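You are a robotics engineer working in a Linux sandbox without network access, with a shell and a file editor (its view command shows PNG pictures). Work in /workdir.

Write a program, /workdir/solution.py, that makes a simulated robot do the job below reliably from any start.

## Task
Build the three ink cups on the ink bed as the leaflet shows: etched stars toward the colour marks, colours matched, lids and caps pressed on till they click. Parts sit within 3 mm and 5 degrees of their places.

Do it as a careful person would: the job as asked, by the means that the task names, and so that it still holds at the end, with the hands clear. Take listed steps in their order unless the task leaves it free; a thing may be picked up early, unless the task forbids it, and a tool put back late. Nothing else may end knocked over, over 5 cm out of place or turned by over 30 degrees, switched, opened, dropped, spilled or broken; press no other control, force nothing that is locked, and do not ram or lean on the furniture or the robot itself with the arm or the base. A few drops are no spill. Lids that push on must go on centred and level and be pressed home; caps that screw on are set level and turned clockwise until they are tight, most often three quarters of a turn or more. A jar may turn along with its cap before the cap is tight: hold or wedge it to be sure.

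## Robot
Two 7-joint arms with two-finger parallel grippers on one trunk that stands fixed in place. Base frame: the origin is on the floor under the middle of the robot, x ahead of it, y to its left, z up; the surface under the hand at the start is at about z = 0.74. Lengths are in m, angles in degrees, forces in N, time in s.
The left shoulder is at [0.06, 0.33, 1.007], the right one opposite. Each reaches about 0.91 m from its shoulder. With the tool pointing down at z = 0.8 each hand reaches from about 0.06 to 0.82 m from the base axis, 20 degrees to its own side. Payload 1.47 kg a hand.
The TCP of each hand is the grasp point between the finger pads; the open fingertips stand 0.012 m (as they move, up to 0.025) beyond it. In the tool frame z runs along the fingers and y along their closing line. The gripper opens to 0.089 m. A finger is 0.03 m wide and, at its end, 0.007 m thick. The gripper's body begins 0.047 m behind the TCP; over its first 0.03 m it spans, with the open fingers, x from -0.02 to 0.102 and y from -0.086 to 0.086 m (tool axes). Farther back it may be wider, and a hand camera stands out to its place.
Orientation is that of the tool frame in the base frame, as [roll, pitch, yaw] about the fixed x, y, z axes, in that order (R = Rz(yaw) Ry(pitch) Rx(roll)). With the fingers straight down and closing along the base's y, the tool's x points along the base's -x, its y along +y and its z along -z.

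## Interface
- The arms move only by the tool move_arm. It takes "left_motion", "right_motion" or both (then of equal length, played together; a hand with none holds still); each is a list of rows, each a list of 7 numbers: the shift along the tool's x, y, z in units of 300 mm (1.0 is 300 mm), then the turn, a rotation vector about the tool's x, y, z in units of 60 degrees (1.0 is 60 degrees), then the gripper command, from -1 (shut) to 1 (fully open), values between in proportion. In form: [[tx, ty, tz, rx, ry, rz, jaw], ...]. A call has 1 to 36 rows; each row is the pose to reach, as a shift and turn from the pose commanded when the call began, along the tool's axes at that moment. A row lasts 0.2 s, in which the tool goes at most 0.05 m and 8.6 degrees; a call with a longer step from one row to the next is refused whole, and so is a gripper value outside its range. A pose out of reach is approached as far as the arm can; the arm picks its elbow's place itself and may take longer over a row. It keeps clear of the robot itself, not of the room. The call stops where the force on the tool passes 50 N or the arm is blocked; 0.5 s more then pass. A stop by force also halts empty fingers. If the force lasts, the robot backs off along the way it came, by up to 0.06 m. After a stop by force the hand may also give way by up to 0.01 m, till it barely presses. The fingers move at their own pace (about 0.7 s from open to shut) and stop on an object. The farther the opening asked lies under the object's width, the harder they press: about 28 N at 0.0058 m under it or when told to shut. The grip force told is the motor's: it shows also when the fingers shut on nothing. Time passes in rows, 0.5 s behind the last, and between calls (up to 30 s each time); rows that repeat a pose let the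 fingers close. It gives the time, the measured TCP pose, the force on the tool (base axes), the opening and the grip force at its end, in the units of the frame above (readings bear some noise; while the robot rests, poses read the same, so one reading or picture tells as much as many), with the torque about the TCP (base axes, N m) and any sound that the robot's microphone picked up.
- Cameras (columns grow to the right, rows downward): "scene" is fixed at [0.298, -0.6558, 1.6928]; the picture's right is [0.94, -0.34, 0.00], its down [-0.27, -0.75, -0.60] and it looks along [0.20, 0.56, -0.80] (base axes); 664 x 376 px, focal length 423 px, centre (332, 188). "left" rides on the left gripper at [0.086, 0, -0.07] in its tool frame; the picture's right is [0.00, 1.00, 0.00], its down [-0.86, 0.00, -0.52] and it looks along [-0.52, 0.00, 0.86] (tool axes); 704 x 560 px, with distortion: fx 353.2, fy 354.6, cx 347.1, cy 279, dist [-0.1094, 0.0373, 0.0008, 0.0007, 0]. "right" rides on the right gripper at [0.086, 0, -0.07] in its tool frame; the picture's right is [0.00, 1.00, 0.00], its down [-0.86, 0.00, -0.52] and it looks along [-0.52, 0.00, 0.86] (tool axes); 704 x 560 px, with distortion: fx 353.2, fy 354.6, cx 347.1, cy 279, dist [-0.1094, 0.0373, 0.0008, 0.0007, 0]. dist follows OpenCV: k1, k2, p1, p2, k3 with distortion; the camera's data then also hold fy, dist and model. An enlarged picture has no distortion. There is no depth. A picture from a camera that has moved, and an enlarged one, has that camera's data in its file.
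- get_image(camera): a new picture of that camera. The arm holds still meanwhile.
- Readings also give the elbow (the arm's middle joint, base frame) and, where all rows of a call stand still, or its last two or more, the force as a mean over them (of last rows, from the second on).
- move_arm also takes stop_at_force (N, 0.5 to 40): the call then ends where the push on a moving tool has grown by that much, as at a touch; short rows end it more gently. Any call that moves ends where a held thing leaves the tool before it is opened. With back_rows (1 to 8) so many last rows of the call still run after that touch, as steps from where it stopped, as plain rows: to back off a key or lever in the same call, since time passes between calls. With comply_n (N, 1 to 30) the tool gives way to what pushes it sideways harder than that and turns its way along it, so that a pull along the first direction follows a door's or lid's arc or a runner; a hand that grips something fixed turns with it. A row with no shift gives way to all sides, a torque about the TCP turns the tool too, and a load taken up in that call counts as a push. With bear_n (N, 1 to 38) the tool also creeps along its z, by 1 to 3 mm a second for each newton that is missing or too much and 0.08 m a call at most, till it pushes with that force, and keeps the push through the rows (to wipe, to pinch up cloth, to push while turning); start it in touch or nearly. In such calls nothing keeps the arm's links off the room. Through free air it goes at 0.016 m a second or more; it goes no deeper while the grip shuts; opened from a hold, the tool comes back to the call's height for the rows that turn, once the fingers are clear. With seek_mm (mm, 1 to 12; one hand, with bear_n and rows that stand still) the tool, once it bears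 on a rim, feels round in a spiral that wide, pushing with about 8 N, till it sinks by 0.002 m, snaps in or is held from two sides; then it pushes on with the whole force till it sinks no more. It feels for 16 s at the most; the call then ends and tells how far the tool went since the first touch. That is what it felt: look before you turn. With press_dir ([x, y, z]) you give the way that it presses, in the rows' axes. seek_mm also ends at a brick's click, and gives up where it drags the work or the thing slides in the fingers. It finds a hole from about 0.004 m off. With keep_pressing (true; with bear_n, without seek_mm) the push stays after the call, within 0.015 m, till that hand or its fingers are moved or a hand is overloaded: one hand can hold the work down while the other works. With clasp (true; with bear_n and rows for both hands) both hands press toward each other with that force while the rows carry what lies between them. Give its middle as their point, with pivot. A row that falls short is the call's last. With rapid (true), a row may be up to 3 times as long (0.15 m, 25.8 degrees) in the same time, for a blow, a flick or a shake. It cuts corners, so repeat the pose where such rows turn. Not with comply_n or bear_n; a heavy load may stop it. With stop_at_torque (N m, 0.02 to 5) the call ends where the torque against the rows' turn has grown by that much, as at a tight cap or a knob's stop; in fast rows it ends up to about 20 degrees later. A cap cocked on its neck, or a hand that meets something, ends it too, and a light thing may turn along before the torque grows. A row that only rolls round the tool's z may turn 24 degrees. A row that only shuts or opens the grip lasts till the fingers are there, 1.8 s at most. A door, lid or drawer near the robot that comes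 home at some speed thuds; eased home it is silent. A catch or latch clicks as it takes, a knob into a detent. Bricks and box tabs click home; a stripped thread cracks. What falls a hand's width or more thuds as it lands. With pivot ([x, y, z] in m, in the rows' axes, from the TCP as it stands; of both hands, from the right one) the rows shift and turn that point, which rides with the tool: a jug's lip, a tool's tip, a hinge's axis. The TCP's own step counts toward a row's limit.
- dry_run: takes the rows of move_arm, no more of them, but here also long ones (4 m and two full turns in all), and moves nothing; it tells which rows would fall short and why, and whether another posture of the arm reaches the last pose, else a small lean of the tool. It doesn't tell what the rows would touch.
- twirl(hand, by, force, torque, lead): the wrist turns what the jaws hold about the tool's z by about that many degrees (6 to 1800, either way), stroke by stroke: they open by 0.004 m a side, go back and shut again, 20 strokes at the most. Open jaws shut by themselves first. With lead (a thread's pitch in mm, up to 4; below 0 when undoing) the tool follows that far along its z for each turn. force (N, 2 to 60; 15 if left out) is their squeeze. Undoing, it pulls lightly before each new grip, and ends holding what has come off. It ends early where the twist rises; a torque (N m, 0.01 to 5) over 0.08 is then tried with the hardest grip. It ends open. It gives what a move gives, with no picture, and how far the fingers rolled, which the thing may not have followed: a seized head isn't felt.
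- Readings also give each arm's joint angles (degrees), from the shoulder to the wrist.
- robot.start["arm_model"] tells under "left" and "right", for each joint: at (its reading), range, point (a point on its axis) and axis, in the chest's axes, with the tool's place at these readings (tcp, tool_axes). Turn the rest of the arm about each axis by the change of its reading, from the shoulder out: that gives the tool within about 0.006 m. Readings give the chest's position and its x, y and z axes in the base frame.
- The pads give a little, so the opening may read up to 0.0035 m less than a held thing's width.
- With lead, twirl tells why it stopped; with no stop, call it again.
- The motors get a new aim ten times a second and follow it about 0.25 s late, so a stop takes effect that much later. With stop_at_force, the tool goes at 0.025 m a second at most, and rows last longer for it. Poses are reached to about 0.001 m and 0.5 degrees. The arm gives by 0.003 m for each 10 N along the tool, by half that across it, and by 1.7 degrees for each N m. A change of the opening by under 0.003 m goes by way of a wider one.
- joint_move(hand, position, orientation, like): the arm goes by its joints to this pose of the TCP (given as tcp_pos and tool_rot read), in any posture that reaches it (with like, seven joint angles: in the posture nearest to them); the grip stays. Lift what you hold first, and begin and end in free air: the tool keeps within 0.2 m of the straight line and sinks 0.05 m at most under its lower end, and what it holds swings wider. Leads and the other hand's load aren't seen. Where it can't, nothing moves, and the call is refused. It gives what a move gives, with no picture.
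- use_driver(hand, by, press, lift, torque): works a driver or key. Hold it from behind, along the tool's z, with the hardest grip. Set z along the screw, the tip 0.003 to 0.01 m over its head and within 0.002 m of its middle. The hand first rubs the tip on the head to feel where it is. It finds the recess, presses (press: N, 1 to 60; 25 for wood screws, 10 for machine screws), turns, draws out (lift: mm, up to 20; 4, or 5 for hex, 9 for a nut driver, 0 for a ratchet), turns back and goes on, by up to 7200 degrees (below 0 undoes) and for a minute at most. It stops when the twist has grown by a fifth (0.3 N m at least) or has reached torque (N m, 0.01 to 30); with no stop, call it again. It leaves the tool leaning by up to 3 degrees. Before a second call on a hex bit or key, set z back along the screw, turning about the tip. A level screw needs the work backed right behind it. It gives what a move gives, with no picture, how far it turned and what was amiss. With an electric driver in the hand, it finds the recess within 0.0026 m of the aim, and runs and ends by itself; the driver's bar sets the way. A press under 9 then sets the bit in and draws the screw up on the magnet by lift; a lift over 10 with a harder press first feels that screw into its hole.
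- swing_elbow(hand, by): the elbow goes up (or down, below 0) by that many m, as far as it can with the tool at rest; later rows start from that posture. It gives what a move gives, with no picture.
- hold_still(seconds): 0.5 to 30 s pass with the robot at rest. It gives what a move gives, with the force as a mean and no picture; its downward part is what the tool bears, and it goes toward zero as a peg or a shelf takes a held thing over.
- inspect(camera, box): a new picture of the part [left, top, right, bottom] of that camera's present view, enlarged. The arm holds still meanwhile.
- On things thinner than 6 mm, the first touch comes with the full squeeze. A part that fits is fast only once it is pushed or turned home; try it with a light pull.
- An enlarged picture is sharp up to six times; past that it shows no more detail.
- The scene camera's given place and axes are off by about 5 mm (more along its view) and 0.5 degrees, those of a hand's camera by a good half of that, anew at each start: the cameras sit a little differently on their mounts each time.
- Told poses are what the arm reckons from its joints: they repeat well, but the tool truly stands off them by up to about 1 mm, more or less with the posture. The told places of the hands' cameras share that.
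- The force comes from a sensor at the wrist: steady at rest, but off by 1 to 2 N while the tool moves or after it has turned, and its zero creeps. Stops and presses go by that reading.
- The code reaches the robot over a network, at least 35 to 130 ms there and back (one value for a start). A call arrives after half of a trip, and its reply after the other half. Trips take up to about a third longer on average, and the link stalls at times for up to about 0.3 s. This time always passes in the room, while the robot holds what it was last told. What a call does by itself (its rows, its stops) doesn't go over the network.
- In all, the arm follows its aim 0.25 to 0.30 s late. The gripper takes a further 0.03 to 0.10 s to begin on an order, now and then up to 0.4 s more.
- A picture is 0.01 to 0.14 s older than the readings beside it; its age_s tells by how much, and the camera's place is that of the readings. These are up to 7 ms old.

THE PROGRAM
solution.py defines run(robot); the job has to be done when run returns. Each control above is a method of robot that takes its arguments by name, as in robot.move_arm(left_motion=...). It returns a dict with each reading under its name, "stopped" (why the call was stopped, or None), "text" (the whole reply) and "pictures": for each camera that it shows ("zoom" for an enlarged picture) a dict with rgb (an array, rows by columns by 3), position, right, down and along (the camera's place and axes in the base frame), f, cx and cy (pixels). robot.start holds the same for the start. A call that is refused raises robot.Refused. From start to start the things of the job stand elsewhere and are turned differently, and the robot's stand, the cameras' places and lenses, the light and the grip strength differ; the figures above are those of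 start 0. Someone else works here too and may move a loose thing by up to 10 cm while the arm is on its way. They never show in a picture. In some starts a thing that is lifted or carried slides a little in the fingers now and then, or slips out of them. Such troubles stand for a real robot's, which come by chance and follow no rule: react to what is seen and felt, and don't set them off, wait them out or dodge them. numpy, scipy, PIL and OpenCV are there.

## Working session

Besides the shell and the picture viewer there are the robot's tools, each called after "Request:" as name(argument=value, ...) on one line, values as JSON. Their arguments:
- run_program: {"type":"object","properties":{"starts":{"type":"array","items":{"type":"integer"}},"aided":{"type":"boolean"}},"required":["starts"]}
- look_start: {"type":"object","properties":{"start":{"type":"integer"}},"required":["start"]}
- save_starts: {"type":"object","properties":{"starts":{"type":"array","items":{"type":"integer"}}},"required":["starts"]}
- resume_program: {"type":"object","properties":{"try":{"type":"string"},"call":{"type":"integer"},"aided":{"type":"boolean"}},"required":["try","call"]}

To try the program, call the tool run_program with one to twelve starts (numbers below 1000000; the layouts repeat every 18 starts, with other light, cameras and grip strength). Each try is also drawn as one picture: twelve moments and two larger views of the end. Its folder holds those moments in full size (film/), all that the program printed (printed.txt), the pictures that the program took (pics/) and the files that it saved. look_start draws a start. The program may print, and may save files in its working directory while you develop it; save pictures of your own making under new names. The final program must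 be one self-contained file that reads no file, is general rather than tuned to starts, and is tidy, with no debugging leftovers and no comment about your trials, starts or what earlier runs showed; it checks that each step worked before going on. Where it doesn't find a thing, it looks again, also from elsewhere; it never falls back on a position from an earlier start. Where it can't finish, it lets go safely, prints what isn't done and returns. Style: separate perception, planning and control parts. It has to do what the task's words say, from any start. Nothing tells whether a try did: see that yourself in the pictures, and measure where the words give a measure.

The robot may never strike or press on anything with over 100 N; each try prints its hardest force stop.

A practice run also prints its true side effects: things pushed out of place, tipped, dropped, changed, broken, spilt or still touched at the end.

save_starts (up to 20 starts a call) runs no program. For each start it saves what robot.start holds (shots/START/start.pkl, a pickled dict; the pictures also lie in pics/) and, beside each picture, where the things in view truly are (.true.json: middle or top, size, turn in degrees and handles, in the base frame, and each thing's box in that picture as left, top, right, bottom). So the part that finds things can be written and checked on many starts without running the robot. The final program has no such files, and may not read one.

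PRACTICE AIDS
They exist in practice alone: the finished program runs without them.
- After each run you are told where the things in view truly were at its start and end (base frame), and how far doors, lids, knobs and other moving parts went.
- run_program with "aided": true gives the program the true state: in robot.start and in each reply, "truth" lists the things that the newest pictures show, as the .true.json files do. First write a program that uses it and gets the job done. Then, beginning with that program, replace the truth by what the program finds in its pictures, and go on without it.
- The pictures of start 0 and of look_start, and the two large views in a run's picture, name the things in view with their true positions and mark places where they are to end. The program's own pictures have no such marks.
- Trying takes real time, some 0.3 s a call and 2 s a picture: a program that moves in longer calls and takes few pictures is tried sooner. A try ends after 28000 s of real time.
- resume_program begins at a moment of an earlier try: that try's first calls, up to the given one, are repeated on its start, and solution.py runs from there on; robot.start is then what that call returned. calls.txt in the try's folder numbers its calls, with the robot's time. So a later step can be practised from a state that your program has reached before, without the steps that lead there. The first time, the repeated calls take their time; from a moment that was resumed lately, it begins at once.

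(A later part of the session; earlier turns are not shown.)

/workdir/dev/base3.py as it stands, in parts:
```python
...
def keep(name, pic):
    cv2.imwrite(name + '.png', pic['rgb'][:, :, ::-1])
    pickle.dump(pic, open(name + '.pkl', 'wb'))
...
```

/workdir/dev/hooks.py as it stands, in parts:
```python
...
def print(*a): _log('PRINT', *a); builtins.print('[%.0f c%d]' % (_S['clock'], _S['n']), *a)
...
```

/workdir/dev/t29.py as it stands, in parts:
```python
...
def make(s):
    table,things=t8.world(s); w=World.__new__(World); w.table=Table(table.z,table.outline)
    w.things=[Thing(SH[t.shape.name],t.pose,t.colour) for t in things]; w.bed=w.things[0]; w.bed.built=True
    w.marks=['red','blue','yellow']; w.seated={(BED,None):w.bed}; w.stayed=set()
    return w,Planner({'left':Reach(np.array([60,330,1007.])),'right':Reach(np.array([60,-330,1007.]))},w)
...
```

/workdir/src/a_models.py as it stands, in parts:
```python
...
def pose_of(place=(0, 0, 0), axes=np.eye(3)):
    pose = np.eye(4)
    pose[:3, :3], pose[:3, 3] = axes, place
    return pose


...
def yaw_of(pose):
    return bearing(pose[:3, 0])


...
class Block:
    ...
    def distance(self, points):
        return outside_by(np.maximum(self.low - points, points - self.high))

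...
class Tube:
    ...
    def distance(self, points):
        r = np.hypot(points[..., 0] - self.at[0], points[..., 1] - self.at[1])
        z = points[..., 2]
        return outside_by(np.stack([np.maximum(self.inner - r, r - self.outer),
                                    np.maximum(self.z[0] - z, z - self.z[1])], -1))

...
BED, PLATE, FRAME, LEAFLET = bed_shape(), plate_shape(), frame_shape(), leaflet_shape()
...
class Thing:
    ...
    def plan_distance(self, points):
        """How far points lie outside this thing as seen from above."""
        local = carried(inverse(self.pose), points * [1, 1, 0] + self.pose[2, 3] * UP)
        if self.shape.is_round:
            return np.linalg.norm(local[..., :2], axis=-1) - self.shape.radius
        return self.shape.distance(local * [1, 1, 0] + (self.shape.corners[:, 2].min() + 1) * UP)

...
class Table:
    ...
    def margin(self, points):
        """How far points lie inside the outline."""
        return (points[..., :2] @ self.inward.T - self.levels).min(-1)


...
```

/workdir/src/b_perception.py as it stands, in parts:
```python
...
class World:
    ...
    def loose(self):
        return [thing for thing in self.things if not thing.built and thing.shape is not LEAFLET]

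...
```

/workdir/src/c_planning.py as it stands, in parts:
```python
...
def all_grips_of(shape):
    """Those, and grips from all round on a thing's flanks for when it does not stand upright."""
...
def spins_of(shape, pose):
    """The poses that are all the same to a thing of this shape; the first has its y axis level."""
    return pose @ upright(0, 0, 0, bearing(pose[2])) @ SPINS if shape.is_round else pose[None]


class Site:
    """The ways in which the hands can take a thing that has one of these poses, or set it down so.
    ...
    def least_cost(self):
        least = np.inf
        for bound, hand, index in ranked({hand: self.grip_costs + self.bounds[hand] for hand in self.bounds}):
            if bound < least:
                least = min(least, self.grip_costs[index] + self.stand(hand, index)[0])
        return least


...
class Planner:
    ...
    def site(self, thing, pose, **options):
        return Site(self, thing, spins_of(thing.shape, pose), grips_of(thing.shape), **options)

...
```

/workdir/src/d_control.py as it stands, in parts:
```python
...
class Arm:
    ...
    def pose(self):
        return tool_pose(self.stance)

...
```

```bash
cd /workdir; cat src/a_models.py; cat dev/t42.py
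```

```text
"""Builds the three ink cups on the ink bed, in the order of the leaflet.

The file has four parts: models of the things, the steps and the hand, perception,
planning and control. Lengths are in mm and angles in degrees throughout.
A thing's pose is a 4 x 4 matrix. A hand's pose is a "stance":
[x, y, z, azimuth, lean, roll], where the azimuth is the side on which the
hand's camera stands and a positive lean tips the fingers toward that side.
"""
from contextlib import suppress
from copy import copy
from dataclasses import dataclass, replace
from functools import cached_property, lru_cache
from itertools import product

import cv2
import numpy as np
from scipy.spatial import ConvexHull
from scipy.spatial.transform import Rotation

# ============================================================================
# Geometry
# ============================================================================

UP = np.array([0.0, 0.0, 1.0])


def pose_of(place=(0, 0, 0), axes=np.eye(3)):
    pose = np.eye(4)
    pose[:3, :3], pose[:3, 3] = axes, place
    return pose


def turned(vector):
    """The rotation matrix of a rotation vector."""
    return Rotation.from_rotvec(vector, degrees=True).as_matrix()


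def upright(x, y, z, yaw=0.0):
    return pose_of((x, y, z), turned(yaw * UP))


def inverse(pose):
    return pose_of(-pose[:3, 3] @ pose[:3, :3], pose[:3, :3].T)


def carried(pose, points):
    return np.asarray(points, float) @ pose[:3, :3].T + pose[:3, 3]


def nudge(twist, frame):
    """The motion by a shift and a turn that are given in a frame's axes."""
    return frame @ pose_of(twist[:3], turned(twist[3:])) @ inverse(frame)


def twist_of(pose):
    return np.r_[pose[:3, 3], Rotation.from_matrix(pose[:3, :3]).as_rotvec(degrees=True)]


def bearing(vector):
    return float(np.degrees(np.arctan2(vector[1], vector[0])))


def yaw_of(pose):
    return bearing(pose[:3, 0])


def slant_of(pose):
    return float(np.degrees(np.arccos(np.clip(pose[2, 2], -1, 1))))


def wrapped(angle):
    return (angle + 180) % 360 - 180


def gap(a, b):
    """The level distance between two poses."""
    return float(np.linalg.norm(a[:2, 3] - b[:2, 3]))


def attitude(azimuth, lean=0.0, roll=0.0):
    turn = Rotation.from_euler('ZXY', [azimuth, roll, -lean], degrees=True)
    return turn.as_matrix() * [1, -1, -1]


def tool_pose(stance):
    return pose_of(stance[:3], attitude(*stance[3:]))


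def stance_of(pose, near_azimuth):
    turn = Rotation.from_matrix(pose[:3, :3] * [1, -1, -1])
    azimuth, roll, pitch = turn.as_euler('ZXY', degrees=True)
    return np.r_[pose[:3, 3], near_azimuth + wrapped(azimuth - near_azimuth), -pitch, roll]


def shifted(stance, shift):
    return stance + np.r_[shift, 0, 0, 0]


# ============================================================================
# Models of the things, of the leaflet's steps and of the hand
# ============================================================================

def outside_by(excess):
    """Signed distance from how far points exceed each of a solid's bounds."""
    return np.linalg.norm(np.maximum(excess, 0), axis=-1) + np.minimum(excess.max(-1), 0)


class Block:
    def __init__(self, x, y, z):
        self.low, self.high = np.array([x, y, z], float).T

    def distance(self, points):
        return outside_by(np.maximum(self.low - points, points - self.high))

    def corners(self):
        return np.array(list(product(*zip(self.low, self.high))))


class Tube:
    def __init__(self, inner, outer, z, at=(0, 0)):
        self.inner, self.outer, self.z, self.at = inner or -outer, outer, z, at

    def distance(self, points):
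        r = np.hypot(points[..., 0] - self.at[0], points[..., 1] - self.at[1])
        z = points[..., 2]
        return outside_by(np.stack([np.maximum(self.inner - r, r - self.outer),
                                    np.maximum(self.z[0] - z, z - self.z[1])], -1))

    def corners(self):
        return np.vstack([circle(self.outer, z, self.at, 16)[:, :3] for z in self.z])


class Tent:
    """A card that stands folded like a roof, with its front foot along y."""

    def __init__(self, width, length, rise):
        self.half, self.sin, self.cos = width / 2, np.sin(np.radians(rise)), np.cos(np.radians(rise))
        self.ridge, self.height = length * self.cos, length * self.sin

    def distance(self, points):
        x, y, z = np.moveaxis(points, -1, 0)
        slope = z * self.cos + (np.abs(x - self.ridge) - self.ridge) * self.sin
        return np.maximum.reduce([slope, np.abs(y) - self.half, z - self.height])

    def corners(self):
        section = (0, 0), (self.ridge, self.height), (2 * self.ridge, 0)
        return np.array([(x, y, z) for x, z in section for y in (-self.half, self.half)])


def circle(radius, z, at=(0, 0), count=None):
    """Samples of a level circle, as rows of a point and its tangent."""
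    angle = np.linspace(0, 2 * np.pi, count or max(12, int(radius * 1.8)), endpoint=False)
    cos, sin, zero = np.cos(angle), np.sin(angle), 0 * angle
    return np.c_[at[0] + radius * cos, at[1] + radius * sin, zero + z, -sin, cos, zero]


def line(start, end, spacing=4.0):
    start, end = np.array(start, float), np.array(end, float)
    length = np.linalg.norm(end - start)
    count = max(1, int(length / spacing))
    share = (np.arange(count)[:, None] + 0.5) / count
    return np.c_[start + (end - start) * share, np.tile((end - start) / length, (count, 1))]


def polygon(corners, z, spacing=4.0):
    return np.vstack([line((*a, z), (*b, z), spacing)
                      for a, b in zip(corners, np.roll(corners, -1, 0))])


def rectangle(x, y, z, spacing=4.0):
    return polygon([(x[0], y[0]), (x[1], y[0]), (x[1], y[1]), (x[0], y[1])], z, spacing)


@dataclass(eq=False)
class Shape:
    """What a kind of thing looks like; its origin is under its middle."""
    name: str
    solids: list
    outline: np.ndarray        # level edges that stand out from above
    details: np.ndarray        # its other edges
    skin: np.ndarray           # points that show its colour
    walls: tuple = ()          # round walls as (radius, from z, to z)
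    is_round: bool = True

    def __post_init__(self):
        self.edges = np.vstack([self.outline, self.details])
        self.corners = np.vstack([solid.corners() for solid in self.solids])
        self.height = self.corners[:, 2].max()
        self.radius = np.linalg.norm(self.corners[:, :2], axis=1).max()
        self.level = float(np.median(self.outline[:, 2]))

    @cached_property
    def surface(self):
        """Points all over the outside."""
        ticks = [np.linspace(low, high, int((high - low) / 5) + 2)
                 for low, high in zip(self.corners.min(0), self.corners.max(0))]
        points = np.array(list(product(*ticks)))
        return np.vstack([self.corners, self.edges[:, :3], points[np.abs(self.distance(points) + 0.9) < 1]])

    def resting(self, axes):
        """The pose in which it has these axes and touches the plane z = 0, with its middle over the origin."""
        middle = self.height / 2 * axes[:, 2]
        return pose_of((-middle[0], -middle[1], -(self.corners @ axes[2]).min()), axes)

    def distance(self, points):
        return np.minimum.reduce([solid.distance(points) for solid in self.solids])

    def edges_from(self, eye):
        """The edges, with the round walls' flanks as seen from a point."""
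        flanks = []
        for (radius, low, high), side in product(self.walls, (-1, 1)):
            if np.hypot(*eye[:2]) > radius + 8:
                angle = np.arctan2(eye[1], eye[0]) + side * np.arccos(radius / np.hypot(*eye[:2]))
                foot = radius * np.cos(angle), radius * np.sin(angle)
                flanks.append(line((*foot, low), (*foot, high), 3.0))
        return np.vstack([self.edges] + flanks)


def turned_shape(name, solids, outline, details, skin, walls):
    def circles(rims):
        return np.vstack([circle(*rim) for rim in rims])
    return Shape(name, solids, circles(outline), circles(details), circles(skin)[:, :3], walls)


TABLE_HEIGHT = 740.0
PITCH = 88.0
STATIONS = (PITCH, 0.0, -PITCH)
BED_HEIGHT = 16.0
PINS = ((36.0, 142.0), (36.0, -142.0))
RIB_X, RIB_WIDTH = 33.6, 4.8
STAR_X = -33.0


def mark_points(station):
    return np.array([(x, station + y, 0) for x in (-69, -66, -63) for y in range(-18, 19, 6)], float)


def bed_shape():
    outline = [rectangle((-77.4, 65.4), (-157.3, 157.3), -0.6, 9.0)]
    solids = [Block((-77.4, 65.4), (-157.3, 157.3), (-BED_HEIGHT, -0.3)),
              Block((-18, 6), (-180, 180), (-BED_HEIGHT, -8))]
    for pin in PINS:
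        solids += [Tube(0, 9, (0, 11), pin), Tube(0, 3, (0, 25), pin)]
    fences = []
    for y in STATIONS:
        outline.append(rectangle((-73.1, -59.0), (y - 24, y + 24), 0.0))
        for end in (-1, 1):
            solids.append(Block(sorted((end * 31, end * 53.3)), (y - 31.3, y + 31.3), (-1, 3.5)))
            fences += [line((end * x, y - 27, 4.1), (end * x, y + 27, 4.1), 6.0) for x in (50.8, 53.3)]
            fences += [line((end * 32, y + side, 4.1), (end * 49, y + side, 4.1))
                       for side in (-31.3, -28.7, 28.7, 31.3)]
    skin = np.vstack([mark_points(y) for y in STATIONS])
    return Shape('bed', solids, np.vstack(outline), np.vstack(fences), skin, is_round=False)


def plate_shape():
    angle = np.radians(np.arange(10) * 36)
    reach = np.where(np.arange(10) % 2, 5.45, 13.7)
    star = polygon(np.c_[STAR_X + reach * np.cos(angle), reach * np.sin(angle)], 10.3, 2.5)
    size = (-50, 50), (-28, 28)
    skin = np.array([(x, y, 10) for x in range(-12, 45, 8) for y in range(-20, 21, 10)], float)
    return Shape('plate', [Block(*size, (0, 10))], rectangle((-49.5, 49.5), (-27.65, 27.65), 9.8),
                 np.vstack([star, rectangle(*size, 0.4)]), skin, is_round=False)


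def frame_shape():
    rib = RIB_X - RIB_WIDTH / 2, RIB_X + RIB_WIDTH / 2
    outline = [circle(25.75, 2.2, (-2.7, y)) for y in STATIONS] + [rectangle((-35.8, 35.9), (-154, 154), 2.2, 8.0)]
    details = [circle(3.6, 2, (13.3, y)) for _, y in PINS] + [rectangle(rib, (-154, 154), 20, 8.0)]
    solids = [Block((-36, 36), (-154, 154), (0, 2)), Block(rib, (-154, 154), (0, 20))]
    skin = np.array([(x, y, 2) for x in range(-24, 25, 8) for y in (-125, -44, 44, 125)], float)
    return Shape('frame', solids, np.vstack(outline), np.vstack(details), skin, is_round=False)


def leaflet_shape():
    tent = Tent(421, 300, 60)

    def on_card(y, along):
        return along * tent.cos, y, 1.5 + along * tent.sin
    foot = line(on_card(-tent.half, 0), on_card(tent.half, 0), 6.0)
    sides = [line(on_card(y, 0), on_card(y, 200)) for y in (-tent.half, tent.half)]
    skin = np.array([on_card(y, 2.5) for y in range(-200, 201, 10)])
    return Shape('leaflet', [tent], foot, np.vstack(sides), skin, is_round=False)


BED, PLATE, FRAME, LEAFLET = bed_shape(), plate_shape(), frame_shape(), leaflet_shape()
RING = turned_shape(
    'ring', [Tube(20.8, 24.9, (0, 12)), Tube(21.6, 24.0, (0, 13))],
    outline=[(25.05, 12.2), (20.9, 12.2)], details=[(25.05, 0.5), (20.9, 0.5)],
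    skin=[(22.8, 13)], walls=[(24.9, 1, 12)])
BARREL = turned_shape(
    'barrel', [Tube(16.85, 20.4, (0, 7)), Tube(16.85, 24.9, (6.5, 37)),
               Tube(21.2, 24.9, (7, 42)), Tube(21.6, 23.9, (7, 43))],
    outline=[(24.9, 42), (21.4, 43)], details=[(16.85, 37), (16.85, 0), (20.3, 0.4), (24.9, 7)],
    skin=[(22.8, 43), (19, 37)], walls=[(24.9, 8, 41)])
CORE = turned_shape(
    'core', [Tube(0, 13, (0, 15)), Tube(0, 7, (0, 36)), Tube(0, 20.45, (35, 38)), Tube(0, 6, (36, 54))],
    outline=[(20.35, 38)], details=[(20.3, 35.1), (5.8, 53.3), (12.85, 14.5), (12.85, 0.5)],
    skin=[(11, 38), (16, 38)], walls=[(13, 1, 14), (6, 39, 53), (7, 16, 34)])
LID = turned_shape(
    'lid', [Tube(25.3, 28.4, (0, 20.6)), Tube(22, 28.4, (6, 20.6)),
            Tube(3.9, 25.9, (20, 23.1)), Tube(3.9, 6, (20, 30))],
    outline=[(28.4, 20.8)],
    details=[(28.4, 0.3), (25.3, 0.1), (21.9, 5.9), (21.8, 19.8), (3.8, 19.9), (26.1, 23.4), (3.8, 30.1), (5.8, 29.9)],
    skin=[(13, 23.1), (21, 23.1)], walls=[(28.4, 1, 20)])
CAP = turned_shape(
    'cap', [Tube(0, 9, (0, 13.5)), Tube(0, 7.7, (0, 15))],
    outline=[(8.9, 13.9, (0, 0), 28)], details=[(8.9, 0.1, (0, 0), 28), (6.6, 0, (0, 0), 20)],
    skin=[(3, 15), (6, 15)], walls=[(9, 1, 13)])

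STOCK = {PLATE: 3, FRAME: 1, RING: 3, BARREL: 3, CORE: 3, LID: 3, CAP: 3, LEAFLET: 1}
COLOURED = (BARREL, LID)
CLICKING = (LID, CAP)
REST_TILTS = {PLATE: (0, 180), FRAME: (0,), RING: (0, 90), BARREL: (0, 90, 180),
              CORE: (0, 78, 180), LID: (0, 90, 161, 180), CAP: (0, 90, 180)}
STEADY_TILTS = {PLATE: 60, FRAME: 0, RING: 35, BARREL: 18, CORE: 12, LID: 32, CAP: 24}  # it falls back on its foot
GRIP_WIDTHS = {PLATE: 56, FRAME: RIB_WIDTH, RING: 50, BARREL: 50, CORE: 12, LID: 57, CAP: 18}


@dataclass(eq=False)
class Thing:
    shape: Shape
    pose: np.ndarray
    colour: str = None
    score: float = 1.0
    built: bool = False
    lost: bool = False
    fallen: bool = False
    clicked: bool = False

    @property
    def middle(self):
        return carried(self.pose, self.shape.height / 2 * UP)

    @property
    def corners(self):
        return carried(self.pose, self.shape.corners)

    def distance(self, points):
        return self.shape.distance(carried(inverse(self.pose), points))

    def plan_distance(self, points):
        """How far points lie outside this thing as seen from above."""
        local = carried(inverse(self.pose), points * [1, 1, 0] + self.pose[2, 3] * UP)
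        if self.shape.is_round:
            return np.linalg.norm(local[..., :2], axis=-1) - self.shape.radius
        return self.shape.distance(local * [1, 1, 0] + (self.shape.corners[:, 2].min() + 1) * UP)

    def at_rest(self, z):
        """The pose that it takes when it is let go on a level surface."""
        slant, axis = slant_of(self.pose), np.cross(UP, self.pose[:3, 2])
        tilt = min(REST_TILTS[self.shape], key=lambda option: abs(option - slant))
        axes = turned((tilt - slant) * axis / (np.linalg.norm(axis) + 1e-12)) @ self.pose[:3, :3]
        return pose_of((*self.middle[:2], z)) @ self.shape.resting(axes)

    def reversed(self, axis=(1, 0, 0)):
        """Its pose after half a turn about one of its own axes, through its middle."""
        return self.pose @ nudge(np.r_[0, 0, 0, 180 * np.array(axis)], pose_of(self.shape.height / 2 * UP))

    def covers(self, other):
        return self.plan_distance(other.pose[:3, 3]) < 0

    def __str__(self):
        return f'{self.colour} {self.shape.name}' if self.shape in COLOURED else self.shape.name


class Table:
    """The table top: its height and its convex outline, given anticlockwise."""

    def __init__(self, z, outline):
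        along = np.roll(outline, -1, 0) - outline
        self.z, self.outline = z, outline
        self.inward = along[:, ::-1] * [-1, 1] / np.linalg.norm(along, axis=1, keepdims=True)
        self.levels = (self.inward * outline).sum(1)

    def margin(self, points):
        """How far points lie inside the outline."""
        return (points[..., :2] @ self.inward.T - self.levels).min(-1)


@dataclass(eq=False)
class Step:
    """One step of the leaflet: a part goes on a base, at a place given in the base's frame."""
    shape: Shape
    station: int                # None for the frame, which spans all three
    base: Shape
    place: tuple
    catch: float                # how much too high the part stands when it has missed its seat
    lead: float                 # from how high above its seat it can touch something

    @property
    def key(self):
        return self.shape, self.station

    @property
    def base_key(self):
        return self.base, self.station if self.base.is_round else None

    def is_done_by(self, part, seat, leeway):
        """Whether a part sits in the seat; the leeway widens what counts as level and down."""
        offset = twist_of(inverse(seat) @ part.pose)
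        if self.shape in CLICKING:
            return part.clicked and np.abs(offset[:3]).max() < 3 * leeway
        aside = gap(part.pose, seat)
        placed = aside < 4 if self.shape.is_round else aside < 2 and abs(offset[5]) < 3
        down = offset[2] < leeway * (0.8 + min(self.catch, 7) / 5)
        return placed and down and slant_of(part.pose) < 1.8 * leeway

    def is_felt_home(self, touch, height, leeway):
        """Whether a part is down, by its height over the seat or by how far it has sunk since its first touch."""
        slack = leeway + (2.5 if self.shape is FRAME else 1.3)
        return height < slack or height < slack + 2 and touch - height > self.catch - 1

    def __str__(self):
        where = '' if self.station is None else f' of the {("left", "middle", "right")[self.station]} cup'
        return f'the {self.shape.name}{where}'


def leaflet_stages():
    """The leaflet's steps in their order; those of one stage may come in any order."""
    def stage(shape, base, catch, lead, place):
        return [Step(shape, k, base, place(y), catch, lead) for k, y in enumerate(STATIONS)]
    return [stage(PLATE, BED, 4.3, 5, lambda y: (0, y, 0)),
            [Step(FRAME, None, BED, (22.7, 0, 11), 14, 16)],
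            stage(RING, FRAME, 3, 4, lambda y: (-2.7, y, -1)),
            stage(BARREL, RING, 7, 8, lambda y: (0, 0, 6)),
            stage(CORE, BARREL, 6.5, 42, lambda y: (0, 0, 2)),
            stage(LID, BARREL, 6, 20, lambda y: (0, 0, 37)),
            stage(CAP, LID, 6.5, 7, lambda y: (0, 0, 24))]


STAGES = leaflet_stages()


def stages_left(seated):
    stages = [[step for step in stage if step.key not in seated] for stage in STAGES]
    return [stage for stage in stages if stage]


FULL_OPENING = 88.8
FINGER_HALF_WIDTH = 15.0
CAMERA_PLACE = np.array([86.0, 0.0, -70.0])
CAMERA_ALONG = np.array([-0.517, 0.0, 0.856])


def fingertip(opening):
    """How far the fingertips stand beyond the TCP; they swing on 55 mm links."""
    return np.sqrt(55 ** 2 - ((opening - 18) / 2) ** 2) - 30


def finger_pieces(opening):
    """Corners of the convex pieces of both fingers, in the tool's frame."""
    pad, tip = opening / 2, fingertip(opening)
    elbow_y, elbow_z = np.interp(opening, (0, 22, 58, 89), (53, 63, 77, 87)), -38 - opening ** 2 / 290
    sections = [
        (FINGER_HALF_WIDTH, [(pad, tip), (pad + 7, tip), (pad + 7, tip - 8), (pad, tip - 8)]),
        (FINGER_HALF_WIDTH, [(pad, tip - 7.5), (pad + 14, tip - 7.5), (pad + 14, tip - 42), (pad, tip - 42)]),
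        (12, [(pad, tip - 36), (pad + 24, tip - 36), (pad + 26, tip - 56), (pad, tip - 56)]),
        (9, [(pad + 20, tip - 42), (elbow_y, elbow_z), (elbow_y, elbow_z - 12), (12, -62), (pad, tip - 50)])]
    return [np.array([(x, side * y, z) for x in (-half, half) for y, z in section])
            for half, section in sections for side in (-1, 1)]


def fingertip_shape():
    """The edges of the open fingers that stand out against the table in the hand's own camera."""
    rounding = 0.4
    pad, tip, half = FULL_OPENING / 2 + rounding, fingertip(FULL_OPENING) - rounding, FINGER_HALF_WIDTH - rounding
    strokes = [((-12, pad, tip), (10, pad, tip)), ((-half, pad, tip - 3), (-half, pad, tip - 30)),
               ((half, pad + 1.2, tip), (half, pad + 5, tip))]
    edges = np.vstack([line(*np.multiply(stroke, (1, side, 1)), 0.8) for stroke in strokes for side in (-1, 1)])
    return Shape('fingertips', [PALM], edges, edges[:0], edges[:0, :3], is_round=False)


PALM = Block((-23, 23), (-52, 52), (-62, -45))
FINGERTIPS = fingertip_shape()
HAND_BODY = [Block((-23, 23), (-52, 52), (-95, -45)), Block((-38, 38), (-52, 52), (-250, -95)),
             Block((-58, -33), (-20, 20), (-120, -75)), Block((74, 112), (-16, 16), (-100, -60)),
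             Block((30, 80), (-8, 8), (-140, -100))]

PARKED_HAND = turned_shape('hand', [Tube(0, 130, (-50, 300))], [(130, 0)], [(130, 0)], [(0, 0)], [])
from t32 import *
st=pickle.load(open(sorted(glob.glob('/workdir/shots/*/start.pkl'))[0],'rb'))
if len(sys.argv)<2:
    m=st['arm_model']['left']; print(np.array(m['point'])*1000, m['range'], m['at'], np.array(m['tcp'])*1000)
w,d=world_at('033_start101',22)
R={h:Reach(np.array([60,s*330,1007.])) for h,s in (('left',1),('right',-1))}; pl=Planner(R,w)
print(w.table.outline.round().tolist())
for sh in (PLATE,RING,BARREL,CORE,LID,CAP):
  if sys.argv[1:] and sh.name not in sys.argv[1:]: continue
  for yaw in ((8,40,60,90) if sh is PLATE else (0,)):
    out=[]
    for dist in range(860,961,10):
        t=Thing(sh,upright(60+dist*0.996,330-dist*0.087,w.table.z,yaw-5)); keep=w.things; w.things=[x for x in keep if x.shape in (BED,)]+[t]
        a=pl.site(t,t.pose,taking=True).least_cost(); b=np.inf if a<np.inf else Site(pl,t,spins_of(sh,t.pose),all_grips_of(sh),taking=True,steep=45).least_cost()
        out.append('%d:%s'%(dist,'f' if a<np.inf else 'a' if b<np.inf else '-')); w.things=keep
    print(sh.name,yaw,' '.join(out))
```

```bash
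cd /workdir; cat dev/t32.py | head -40; cat dev/t29.py; ls shots runs; cat dev/hooks.py
```

```text
# t32.py run first last : redo a near search on logged pictures
from lib import *
np.set_printoptions(suppress=True,precision=1,linewidth=200)
def world_at(run,n):
    s,load,things,d=P(run,n); w=World.__new__(World); w.table=Table(*d['table']); w.things=things; w.bed=things[0]; w.stayed=set(); w.marks=['red','blue','yellow']
    w.seated={(BED,None):w.bed}
    for stage in STAGES:
        for st in stage:
            if st.base_key in w.seated:
                for t in things:
                    if t.built and t.shape is st.shape and gap(t.pose,w.seat_of(st))<5: w.seated[st.key]=t
    return w,d
if __name__=='__main__':
    run,a,b=sys.argv[1],int(sys.argv[2]),int(sys.argv[3])
    w,d=world_at(run,b); sights=[P(run,n)[0] for n in range(a,b+1)]
    w.review(sights); best=Hunt.best
    def hb(h,*a):
        r=best(h,*a); print('   score',r and round(r.score,2)); return r
    Hunt.best=hb
    for t in w.lost():
        t0=time.time(); w.find(t,sights,t.middle+grid(2*Hunt.TILE,2*Hunt.TILE)); print(run,t,'lost' if t.lost else (t.middle,round(slant_of(t.pose))),'%.0fs'%(time.time()-t0))
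from lib import *
import t8
from multiprocessing import Pool
np.set_printoptions(suppress=True,precision=0,linewidth=200)
def make(s):
    table,things=t8.world(s); w=World.__new__(World); w.table=Table(table.z,table.outline)
    w.things=[Thing(SH[t.shape.name],t.pose,t.colour) for t in things]; w.bed=w.things[0]; w.bed.built=True
    w.marks=['red','blue','yellow']; w.seated={(BED,None):w.bed}; w.stayed=set()
    return w,Planner({'left':Reach(np.array([60,330,1007.])),'right':Reach(np.array([60,-330,1007.]))},w)
def do(w,pl,c):
    r=pl.reaches[c.hand]; a=r.stance(c.pick); b=r.stance(c.put); w.things.remove(c.thing); load=replace(c.thing,pose=inverse(c.grip.hold))
    t0=time.time(); goal=pl.lookout(c.hand,b,c.grip.width,load) if c.step else pl.first_clear(c.hand,b,c.grip.width,load)
    route=pl.route(c.hand,a,goal,c.grip.width,load); dt=time.time()-t0
    txt='%s%s%d'%(c.thing.shape.name[:2],c.hand[0].upper(),round(a[4]))+('' if c.step else '>%d'%round(b[4]))+('(%.0f)'%c.cost if c.cost>15 else '')
    if route is None: txt+='NOROUTE'
    else:
        z=np.array([q[2] for q in route])-a[2]; txt+='/%d:%d'%(len(route),np.median(z))+('[r%.0fs]'%dt if dt>2 else '')
    t=c.goal; w.things.append(t)
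    if c.step: w.add_to_work(t,c.step)
    else: t.pose=t.at_rest(w.table.z)
    return txt,t
def sim(s):
    w,pl=make(s); out=[]
    while stages_left(w.seated) and len(out)<40:
        t0=time.time(); c=pl.next_carry(stages_left(w.seated)); dt=time.time()-t0
        if c is None: out.append('FAIL'); break
        out.append(do(w,pl,c)[0]+('[%.0fs]'%dt if dt>4 else ''))
    return '%d (%d) '%(s,len(out))+' '.join(out)
if __name__=='__main__':
    for s in Pool(2).imap(sim,map(int,sys.argv[1:])): print(s,flush=True)
runs:
002_start1
003_start0
004_start0
005_start0
006_start0
007_start0
008_start10
009_start0
010_start0
010_start1
010_start2
010_start3
010_start4
010_start5
011_start10
011_start11
011_start12
011_start13
011_start14
011_start15
011_start16
011_start17
011_start6
011_start7
011_start8
011_start9
012_start0
013_start4
014_start4
014_start6
015_start0
015_start1
015_start2
015_start3
015_start5
015_start6
016_start6
017_start6
018_start4
018_start8
019_start8
020_start8
021_start0
021_start1
021_start10
021_start12
021_start2
021_start3
021_start5
021_start7
022_start11
022_start12
022_start13
022_start14
022_start3
022_start5
022_start7
022_start9
023_start0
023_start4
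023_start6
023_start8
024_start12
024_start14
024_start27
024_start40
024_start5
024_start9
025_start0
025_start1
025_start2
025_start3
025_start4
025_start5
026_start10
026_start11
026_start12
026_start13
026_start14
026_start15
026_start16
026_start17
026_start6
026_start7
026_start8
026_start9
027_start18
027_start19
027_start20
027_start21
027_start22
027_start23
027_start24
027_start25
028_start26
028_start28
028_start29
028_start30
028_start31
028_start32
028_start33
028_start34
029_start28
030_start28
031_start26
032_start100
032_start101
032_start102
032_start103
032_start104
032_start105
032_start106
032_start107
032_start108
032_start109
033_start101
033_start102
033_start105
033_start106

shots:
0
1
10
11
12
13
14
15
16
17
2
3
4
5
6
7
8
9


# ---- practice hooks ----
import pickle, time, traceback, builtins
np.set_printoptions(suppress=True, linewidth=220, precision=1)
_LOG = open('log.txt', 'w', buffering=1); _S = {'clock': 0.0, 'n': 0, 'pic': 0, 't0': time.time(), 'truth': None}
def _log(*a): builtins.print('%6.1f %4.0fs c%d' % (_S['clock'], time.time() - _S['t0'], _S['n']), *a, file=_LOG)
def print(*a): _log('PRINT', *a); builtins.print('[%.0f c%d]' % (_S['clock'], _S['n']), *a)
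class _Robot:
    def __init__(s, r): s.r = r; s.start = r.start; s.Refused = r.Refused
    def __getattr__(s, name):
        f = getattr(s.r, name)
        def call(**k):
            try: rep = f(**k)
            except s.Refused as e: _S['refused'] = str(e)[:200]; raise
            _S['n'] += 1; _S['rep'] = rep; _S['clock'] = rep.get('clock', _S['clock']); return rep
        return call
def _wrap(cls, name, before=None, after=None):
    f = getattr(cls, name) if cls else globals()[name]
    def g(*a, **k):
        c = before(*a, **k) if before else None
        r = f(*a, **k)
        if after: after(r, c, *a, **k)
        return r
    if cls: setattr(cls, name, g)
    else: globals()[name] = g
_send = Arm.send
_NAME={'plate':'etched plate','frame':'cup frame','ring':'doctor ring','barrel':'cup barrel','core':'magnet core','lid':'cup lid','cap':'filler cap','bed':'ink bed'}
def _send2(arm, path, **o):
    t = _S['clock']; had = arm.load
    try: return _send(arm, path, **o)
    finally:
        rep = _S['rep']; h = arm.hand
        extra = [l[:230] for l in rep['text'].split('\n') if not l.startswith(('left_', 'right_', 'chest', 'clock', 'truth')) and 'as much as was asked' not in l and 'joints allow' not in l]
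        tr = ''
        if rep.get('truth') is not None:
          try:
            for tt in [arm.held] if arm.load else []:
                oo = [x for x in rep['truth'] if x['name'] == _NAME[tt.shape.name] and np.linalg.norm(1000 * np.array(x['centre']) - tt.middle) < 25]
                if oo: tr = 'err %s tilt %s' % ((tt.middle - 1000 * np.array(oo[0]['centre'])) @ turned(arm.stance[3] * UP), oo[0].get('tilt'))
            if had and not arm.load: tr = str([(x['centre'], x.get('tilt')) for x in rep['truth'] if x['name'] == _NAME[had.shape.name]])
          except Exception as ee: tr = 'hookerr %r' % ee
        if had and not arm.load: tr = 'SLIP %s %s' % (had.shape.name, tr)
        _log('   ', h[0], len(path), {k: v for k, v in o.items() if k != 'press_dir'} or '', arm.stance, 'dev', (arm.told - path[-1])[:3], 'w%.1f' % arm.width, 'F', np.array(rep[h + '_contact_force']), 'q', np.round(rep[h + '_joint angles']).astype(int), 'e%.0f' % (1000 * rep[h + '_elbow'][2]), 'dt%.1f' % (_S['clock'] - t), 'STOP' if rep['stopped'] else '', extra or '', tr)
Arm.send = _send2
def _pic(r, c, arm):
    _S['pic'] += 1; B = _S['builder']; w = B.world
    d = dict(r, hand=arm.hand, width=arm.width, eye=dict(arm.eye.__dict__), load=arm.load and (arm.load.shape.name, arm.load.pose), truth=_S['rep'].get('truth'), call=_S['n'],
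             things=w and [(t.shape.name, t.pose, t.colour, t.built, t.lost) for t in w.things], table=w and (w.table.z, w.table.outline))
    d['rgb'] = cv2.imencode('.png', r['rgb'])[1]
    pickle.dump(d, open('p%03d.pkl' % _S['pic'], 'wb')); _log('    picture', _S['pic'])
_wrap(Arm, 'picture', after=_pic)
def _tw(p): return twist_of(p)
_wrap(Builder, 'take', before=lambda b, c: _log('  take', c.thing, c.thing.pose[:3, 3], c.hand, 'cost %.1f' % c.cost, 'pick', b.arms[c.hand].reach.stance(c.pick), 'put', b.arms[c.hand].reach.stance(c.put), c.step or 'REST', 'slant %.0f -> %.0f' % (slant_of(c.thing.pose), slant_of(c.goal.pose)), 'w%.0f' % c.grip.width))
_wrap(Builder, 'insert', before=lambda b, arm, st, put, lee: (_log('  insert', put), _S['clock'])[1], after=lambda r, c, b, arm, st, put, lee: _log('  INSERTED', st.shape.name, r, 'off', arm.stance - put, 'lean %.0f' % put[4], _S.pop('felt', ''), 'dt %.1f' % (_S['clock'] - c)))
_wrap(Builder, 'survey', after=lambda r, c, b: [_log('bed', _tw(b.world.bed.pose), b.world.marks, [(str(t), t.pose[:2, 3].round().tolist(), round(float(t.score), 2)) for t in b.world.things])] + [_log(a.hand, 'mount', _tw(a.eye.swivel @ a.eye.mount @ inverse(a.eye.told_mount)), 'shift', a.eye.shift, 'offset', a.eye.offset) for a in b.arms.values()])
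_wrap(None, 'fit_held', before=lambda t, s, *a: t.pose, after=lambda r, c, t, s, *a: _log('  held', t, r, '%.2f' % t.score, _tw(inverse(s.tool @ pose_of((0, 0, 15))) @ t.pose @ inverse(c) @ s.tool @ pose_of((0, 0, 15)))))
def _sg(r, c, w, t, *a, **k):
    if k.get('share', 0) < 0.5 or r and r.score < CLEAR + 0.05: _log('  seen' if 'share' not in k else '  review', t, t.pose[:3, 3], r and '%.2f' % r.score, r and _tw(inverse(t.pose) @ r.pose)[5].round(1), r and (r.pose - t.pose)[:2, 3])
_wrap(World, 'sighting', after=_sg)
_wrap(None, 'take_stock', after=lambda r, c, wanted, *a: _log('  stock', {k.name: v for k, v in wanted.items()}, [(str(t), t.pose[:2, 3].round().tolist(), round(float(t.score), 2)) for t in r if len(r) < 8]))
_wrap(World, 'drift', after=lambda r, c, w, t, *a: _log('  DRIFT', r, [p for p, _ in _truth('lid') if abs(p[1] - t.pose[1, 3]) < 9]))
_wrap(World, 'seat_shown', after=lambda r, c, w, st, *a: _log('  seat', _tw(inverse(w.seat_of(st)) @ r)))
_wrap(Arm, 'swing', before=lambda arm, st: (np.round(arm.joints).astype(int), _S['clock']), after=lambda r, c, arm, st: _log('    SWING', arm.hand[0], r, st, 'dev', arm.stance - st, c[0], 'q', np.round(arm.joints).astype(int), 'dt%.1f' % (_S['clock'] - c[1]), '' if r else _S.get('refused')))
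_wrap(Step, 'is_felt_home', after=lambda r, c, st, t, h, lee: _S.update(felt=(round(float(t), 1), round(float(h), 1))))
_wrap(Step, 'is_done_by', after=lambda r, c, st, part, seat, lee: gap(part.pose, seat) < 20 and _log('  SITS', part, r, _tw(inverse(seat) @ part.pose), 'score %.2f' % part.score, lee))
def _truth(name): return [(np.round(1000 * np.array(x['centre'])).astype(int).tolist(), x.get('tilt')) for x in _S['rep'].get('truth') or [] if x['name'] == _NAME[name]]
_wrap(World, 'find', before=lambda w, t, *a: (t.middle, time.time()), after=lambda r, c, w, t, *a: _log('  FIND', t, 'from', c[0], 'LOST' if t.lost else 'at %s slant %.0f score %.2f' % (t.middle, slant_of(t.pose), _S['hunt'].score), '%.0fs' % (time.time() - c[1]), _truth(t.shape.name)))
_wrap(Hunt, 'best', after=lambda r, c, *a: _S.update(hunt=r))
_wrap(Planner, 'next_carry', before=lambda *a: time.time(), after=lambda r, c, *a: _log('PLAN %.1fs' % (time.time() - c)))
_wrap(Builder, 'touch_bed', after=lambda r, c, b, arm: _log('  TOUCH', [round(float(t.height - b.world.bed.pose[2, 3]), 2) for t in r]))
_wrap(Builder, '__init__', before=lambda b, r: _S.update(builder=b))
_run = run
def run(robot):
    try: _run(_Robot(robot))
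    except Exception: _log(traceback.format_exc()); raise
    _log('END')
```

```bash
cd /workdir/dev; cat > t43.py <<'E'
from t29 import *
rng=np.random.default_rng(1)
def one(s):
    w,pl=make(s); out=[]; n=bad=0
    for t in w.loose():
        d0=min(r.distance(t.pose[:3,3]) for r in pl.reaches.values()); keep=t.pose; nb=nn=0
        if t.shape is LEAFLET: continue
        for a in range(0,360,30):
          for m in (65,95):
            t.pose=pose_of((m*np.cos(np.radians(a)),m*np.sin(np.radians(a)),0))@keep
            if min(o.plan_distance(t.corners).min() for o in w.things if o is not t)<3 or w.table.margin(t.corners).min()<5: continue
            nn+=1
            if min(r.distance(t.pose[:3,3]) for r in pl.reaches.values())<780: continue
            things=w.things; w.things=[w.bed,t]
            c=pl.site(t,t.pose,taking=True).least_cost()
            if c==np.inf: c=Site(pl,t,spins_of(t.shape,t.pose),all_grips_of(t.shape),taking=True,steep=45).least_cost() if t.shape is not FRAME else c
            w.things=things
            nb+=c==np.inf
        t.pose=keep; n+=1; bad+=nb/max(nn,1)
        if d0>740 or nb: out.append('%s(%.0f,%.0f y%.0f) d%.0f %d/%d'%(t.shape.name,*keep[:2,3],yaw_of(keep) if not t.shape.is_round else 0,d0,nb,nn))
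    return '%d P=%.3f '%(s,bad/n)+'; '.join(out)
if __name__=='__main__':
    for s in Pool(2).imap(one,range(18)): print(s,flush=True)
E
OMP_NUM_THREADS=1 timeout 560 python3 t43.py; grep -h -i "moved\|someone" ../runs/03[23]*/*.txt | head -20; ls ../runs/032_start101
```

```text
0 P=0.022 ring(919,402 y0) d862 10/24; ring(831,184 y0) d785 0/11; barrel(767,70 y0) d753 0/8; frame(798,-166 y-180) d756 0/8
1 P=0.023 barrel(834,283 y0) d776 0/15; barrel(854,174 y0) d810 0/13; frame(834,-78 y162) d814 0/7; plate(833,487 y70) d789 10/23
2 P=0.046 cap(914,-364 y0) d855 7/19; ring(892,328 y0) d832 8/22; frame(802,-130 y-2) d769 0/13; barrel(874,209 y0) d823 3/20
3 P=0.020 frame(798,103 y0) d772 0/2; ring(901,455 y0) d850 9/24; barrel(814,315 y0) d754 0/12; lid(791,-113 y0) d763 0/9
4 P=0.008 ring(843,285 y0) d784 0/22; frame(785,-167 y4) d743 0/11; barrel(862,155 y0) d820 3/21; barrel(830,424 y0) d776 0/23
5 P=0.000 frame(798,-101 y-0) d773 0/6
6 P=0.000 frame(772,19 y-1) d777 0/10; cap(817,-183 y0) d771 0/13; lid(841,-288 y0) d782 0/16; barrel(840,404 y0) d783 0/19
7 P=0.041 frame(798,-0 y-0) d808 0/6; cap(823,-215 y0) d772 0/18; barrel(929,345 y0) d870 9/22; lid(904,-414 y0) d848 9/24; barrel(815,200 y0) d766 0/10
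8 P=0.000 
9 P=0.034 frame(807,-67 y-11) d792 1/7; lid(838,-297 y0) d779 0/13; plate(860,212 y-53) d809 9/18
10 P=0.041 frame(829,-33 y7) d825 3/11; lid(806,-247 y0) d750 0/11; lid(920,-271 y0) d862 9/18
11 P=0.017 frame(787,-78 y10) d769 1/9; plate(890,272 y9) d832 3/17; plate(767,485 y139) d724 1/23
12 P=0.000 cap(743,44 y0) d741 0/4; frame(817,-23 y-3) d816 0/9; lid(788,-465 y0) d740 0/23
13 P=0.013 frame(781,17 y-7) d786 2/8; lid(819,-213 y0) d768 0/10
14 P=0.000 frame(773,3 y-6) d784 0/10; cap(842,-358 y0) d783 0/24; barrel(822,376 y0) d763 0/23
15 P=0.017 frame(780,-108 y-9) d754 0/8; ring(880,187 y0) d832 7/22; lid(816,-421 y0) d762 0/15
16 P=0.007 frame(800,-116 y-3) d771 0/8; barrel(805,115 y0) d775 0/5; core(881,-408 y0) d825 3/24
17 P=0.009 frame(772,-19 y7) d777 0/4; barrel(875,246 y0) d820 3/22; lid(842,-441 y0) d790 1/24
calls.txt
film
film.png
pics
printed.txt
solution.py
```

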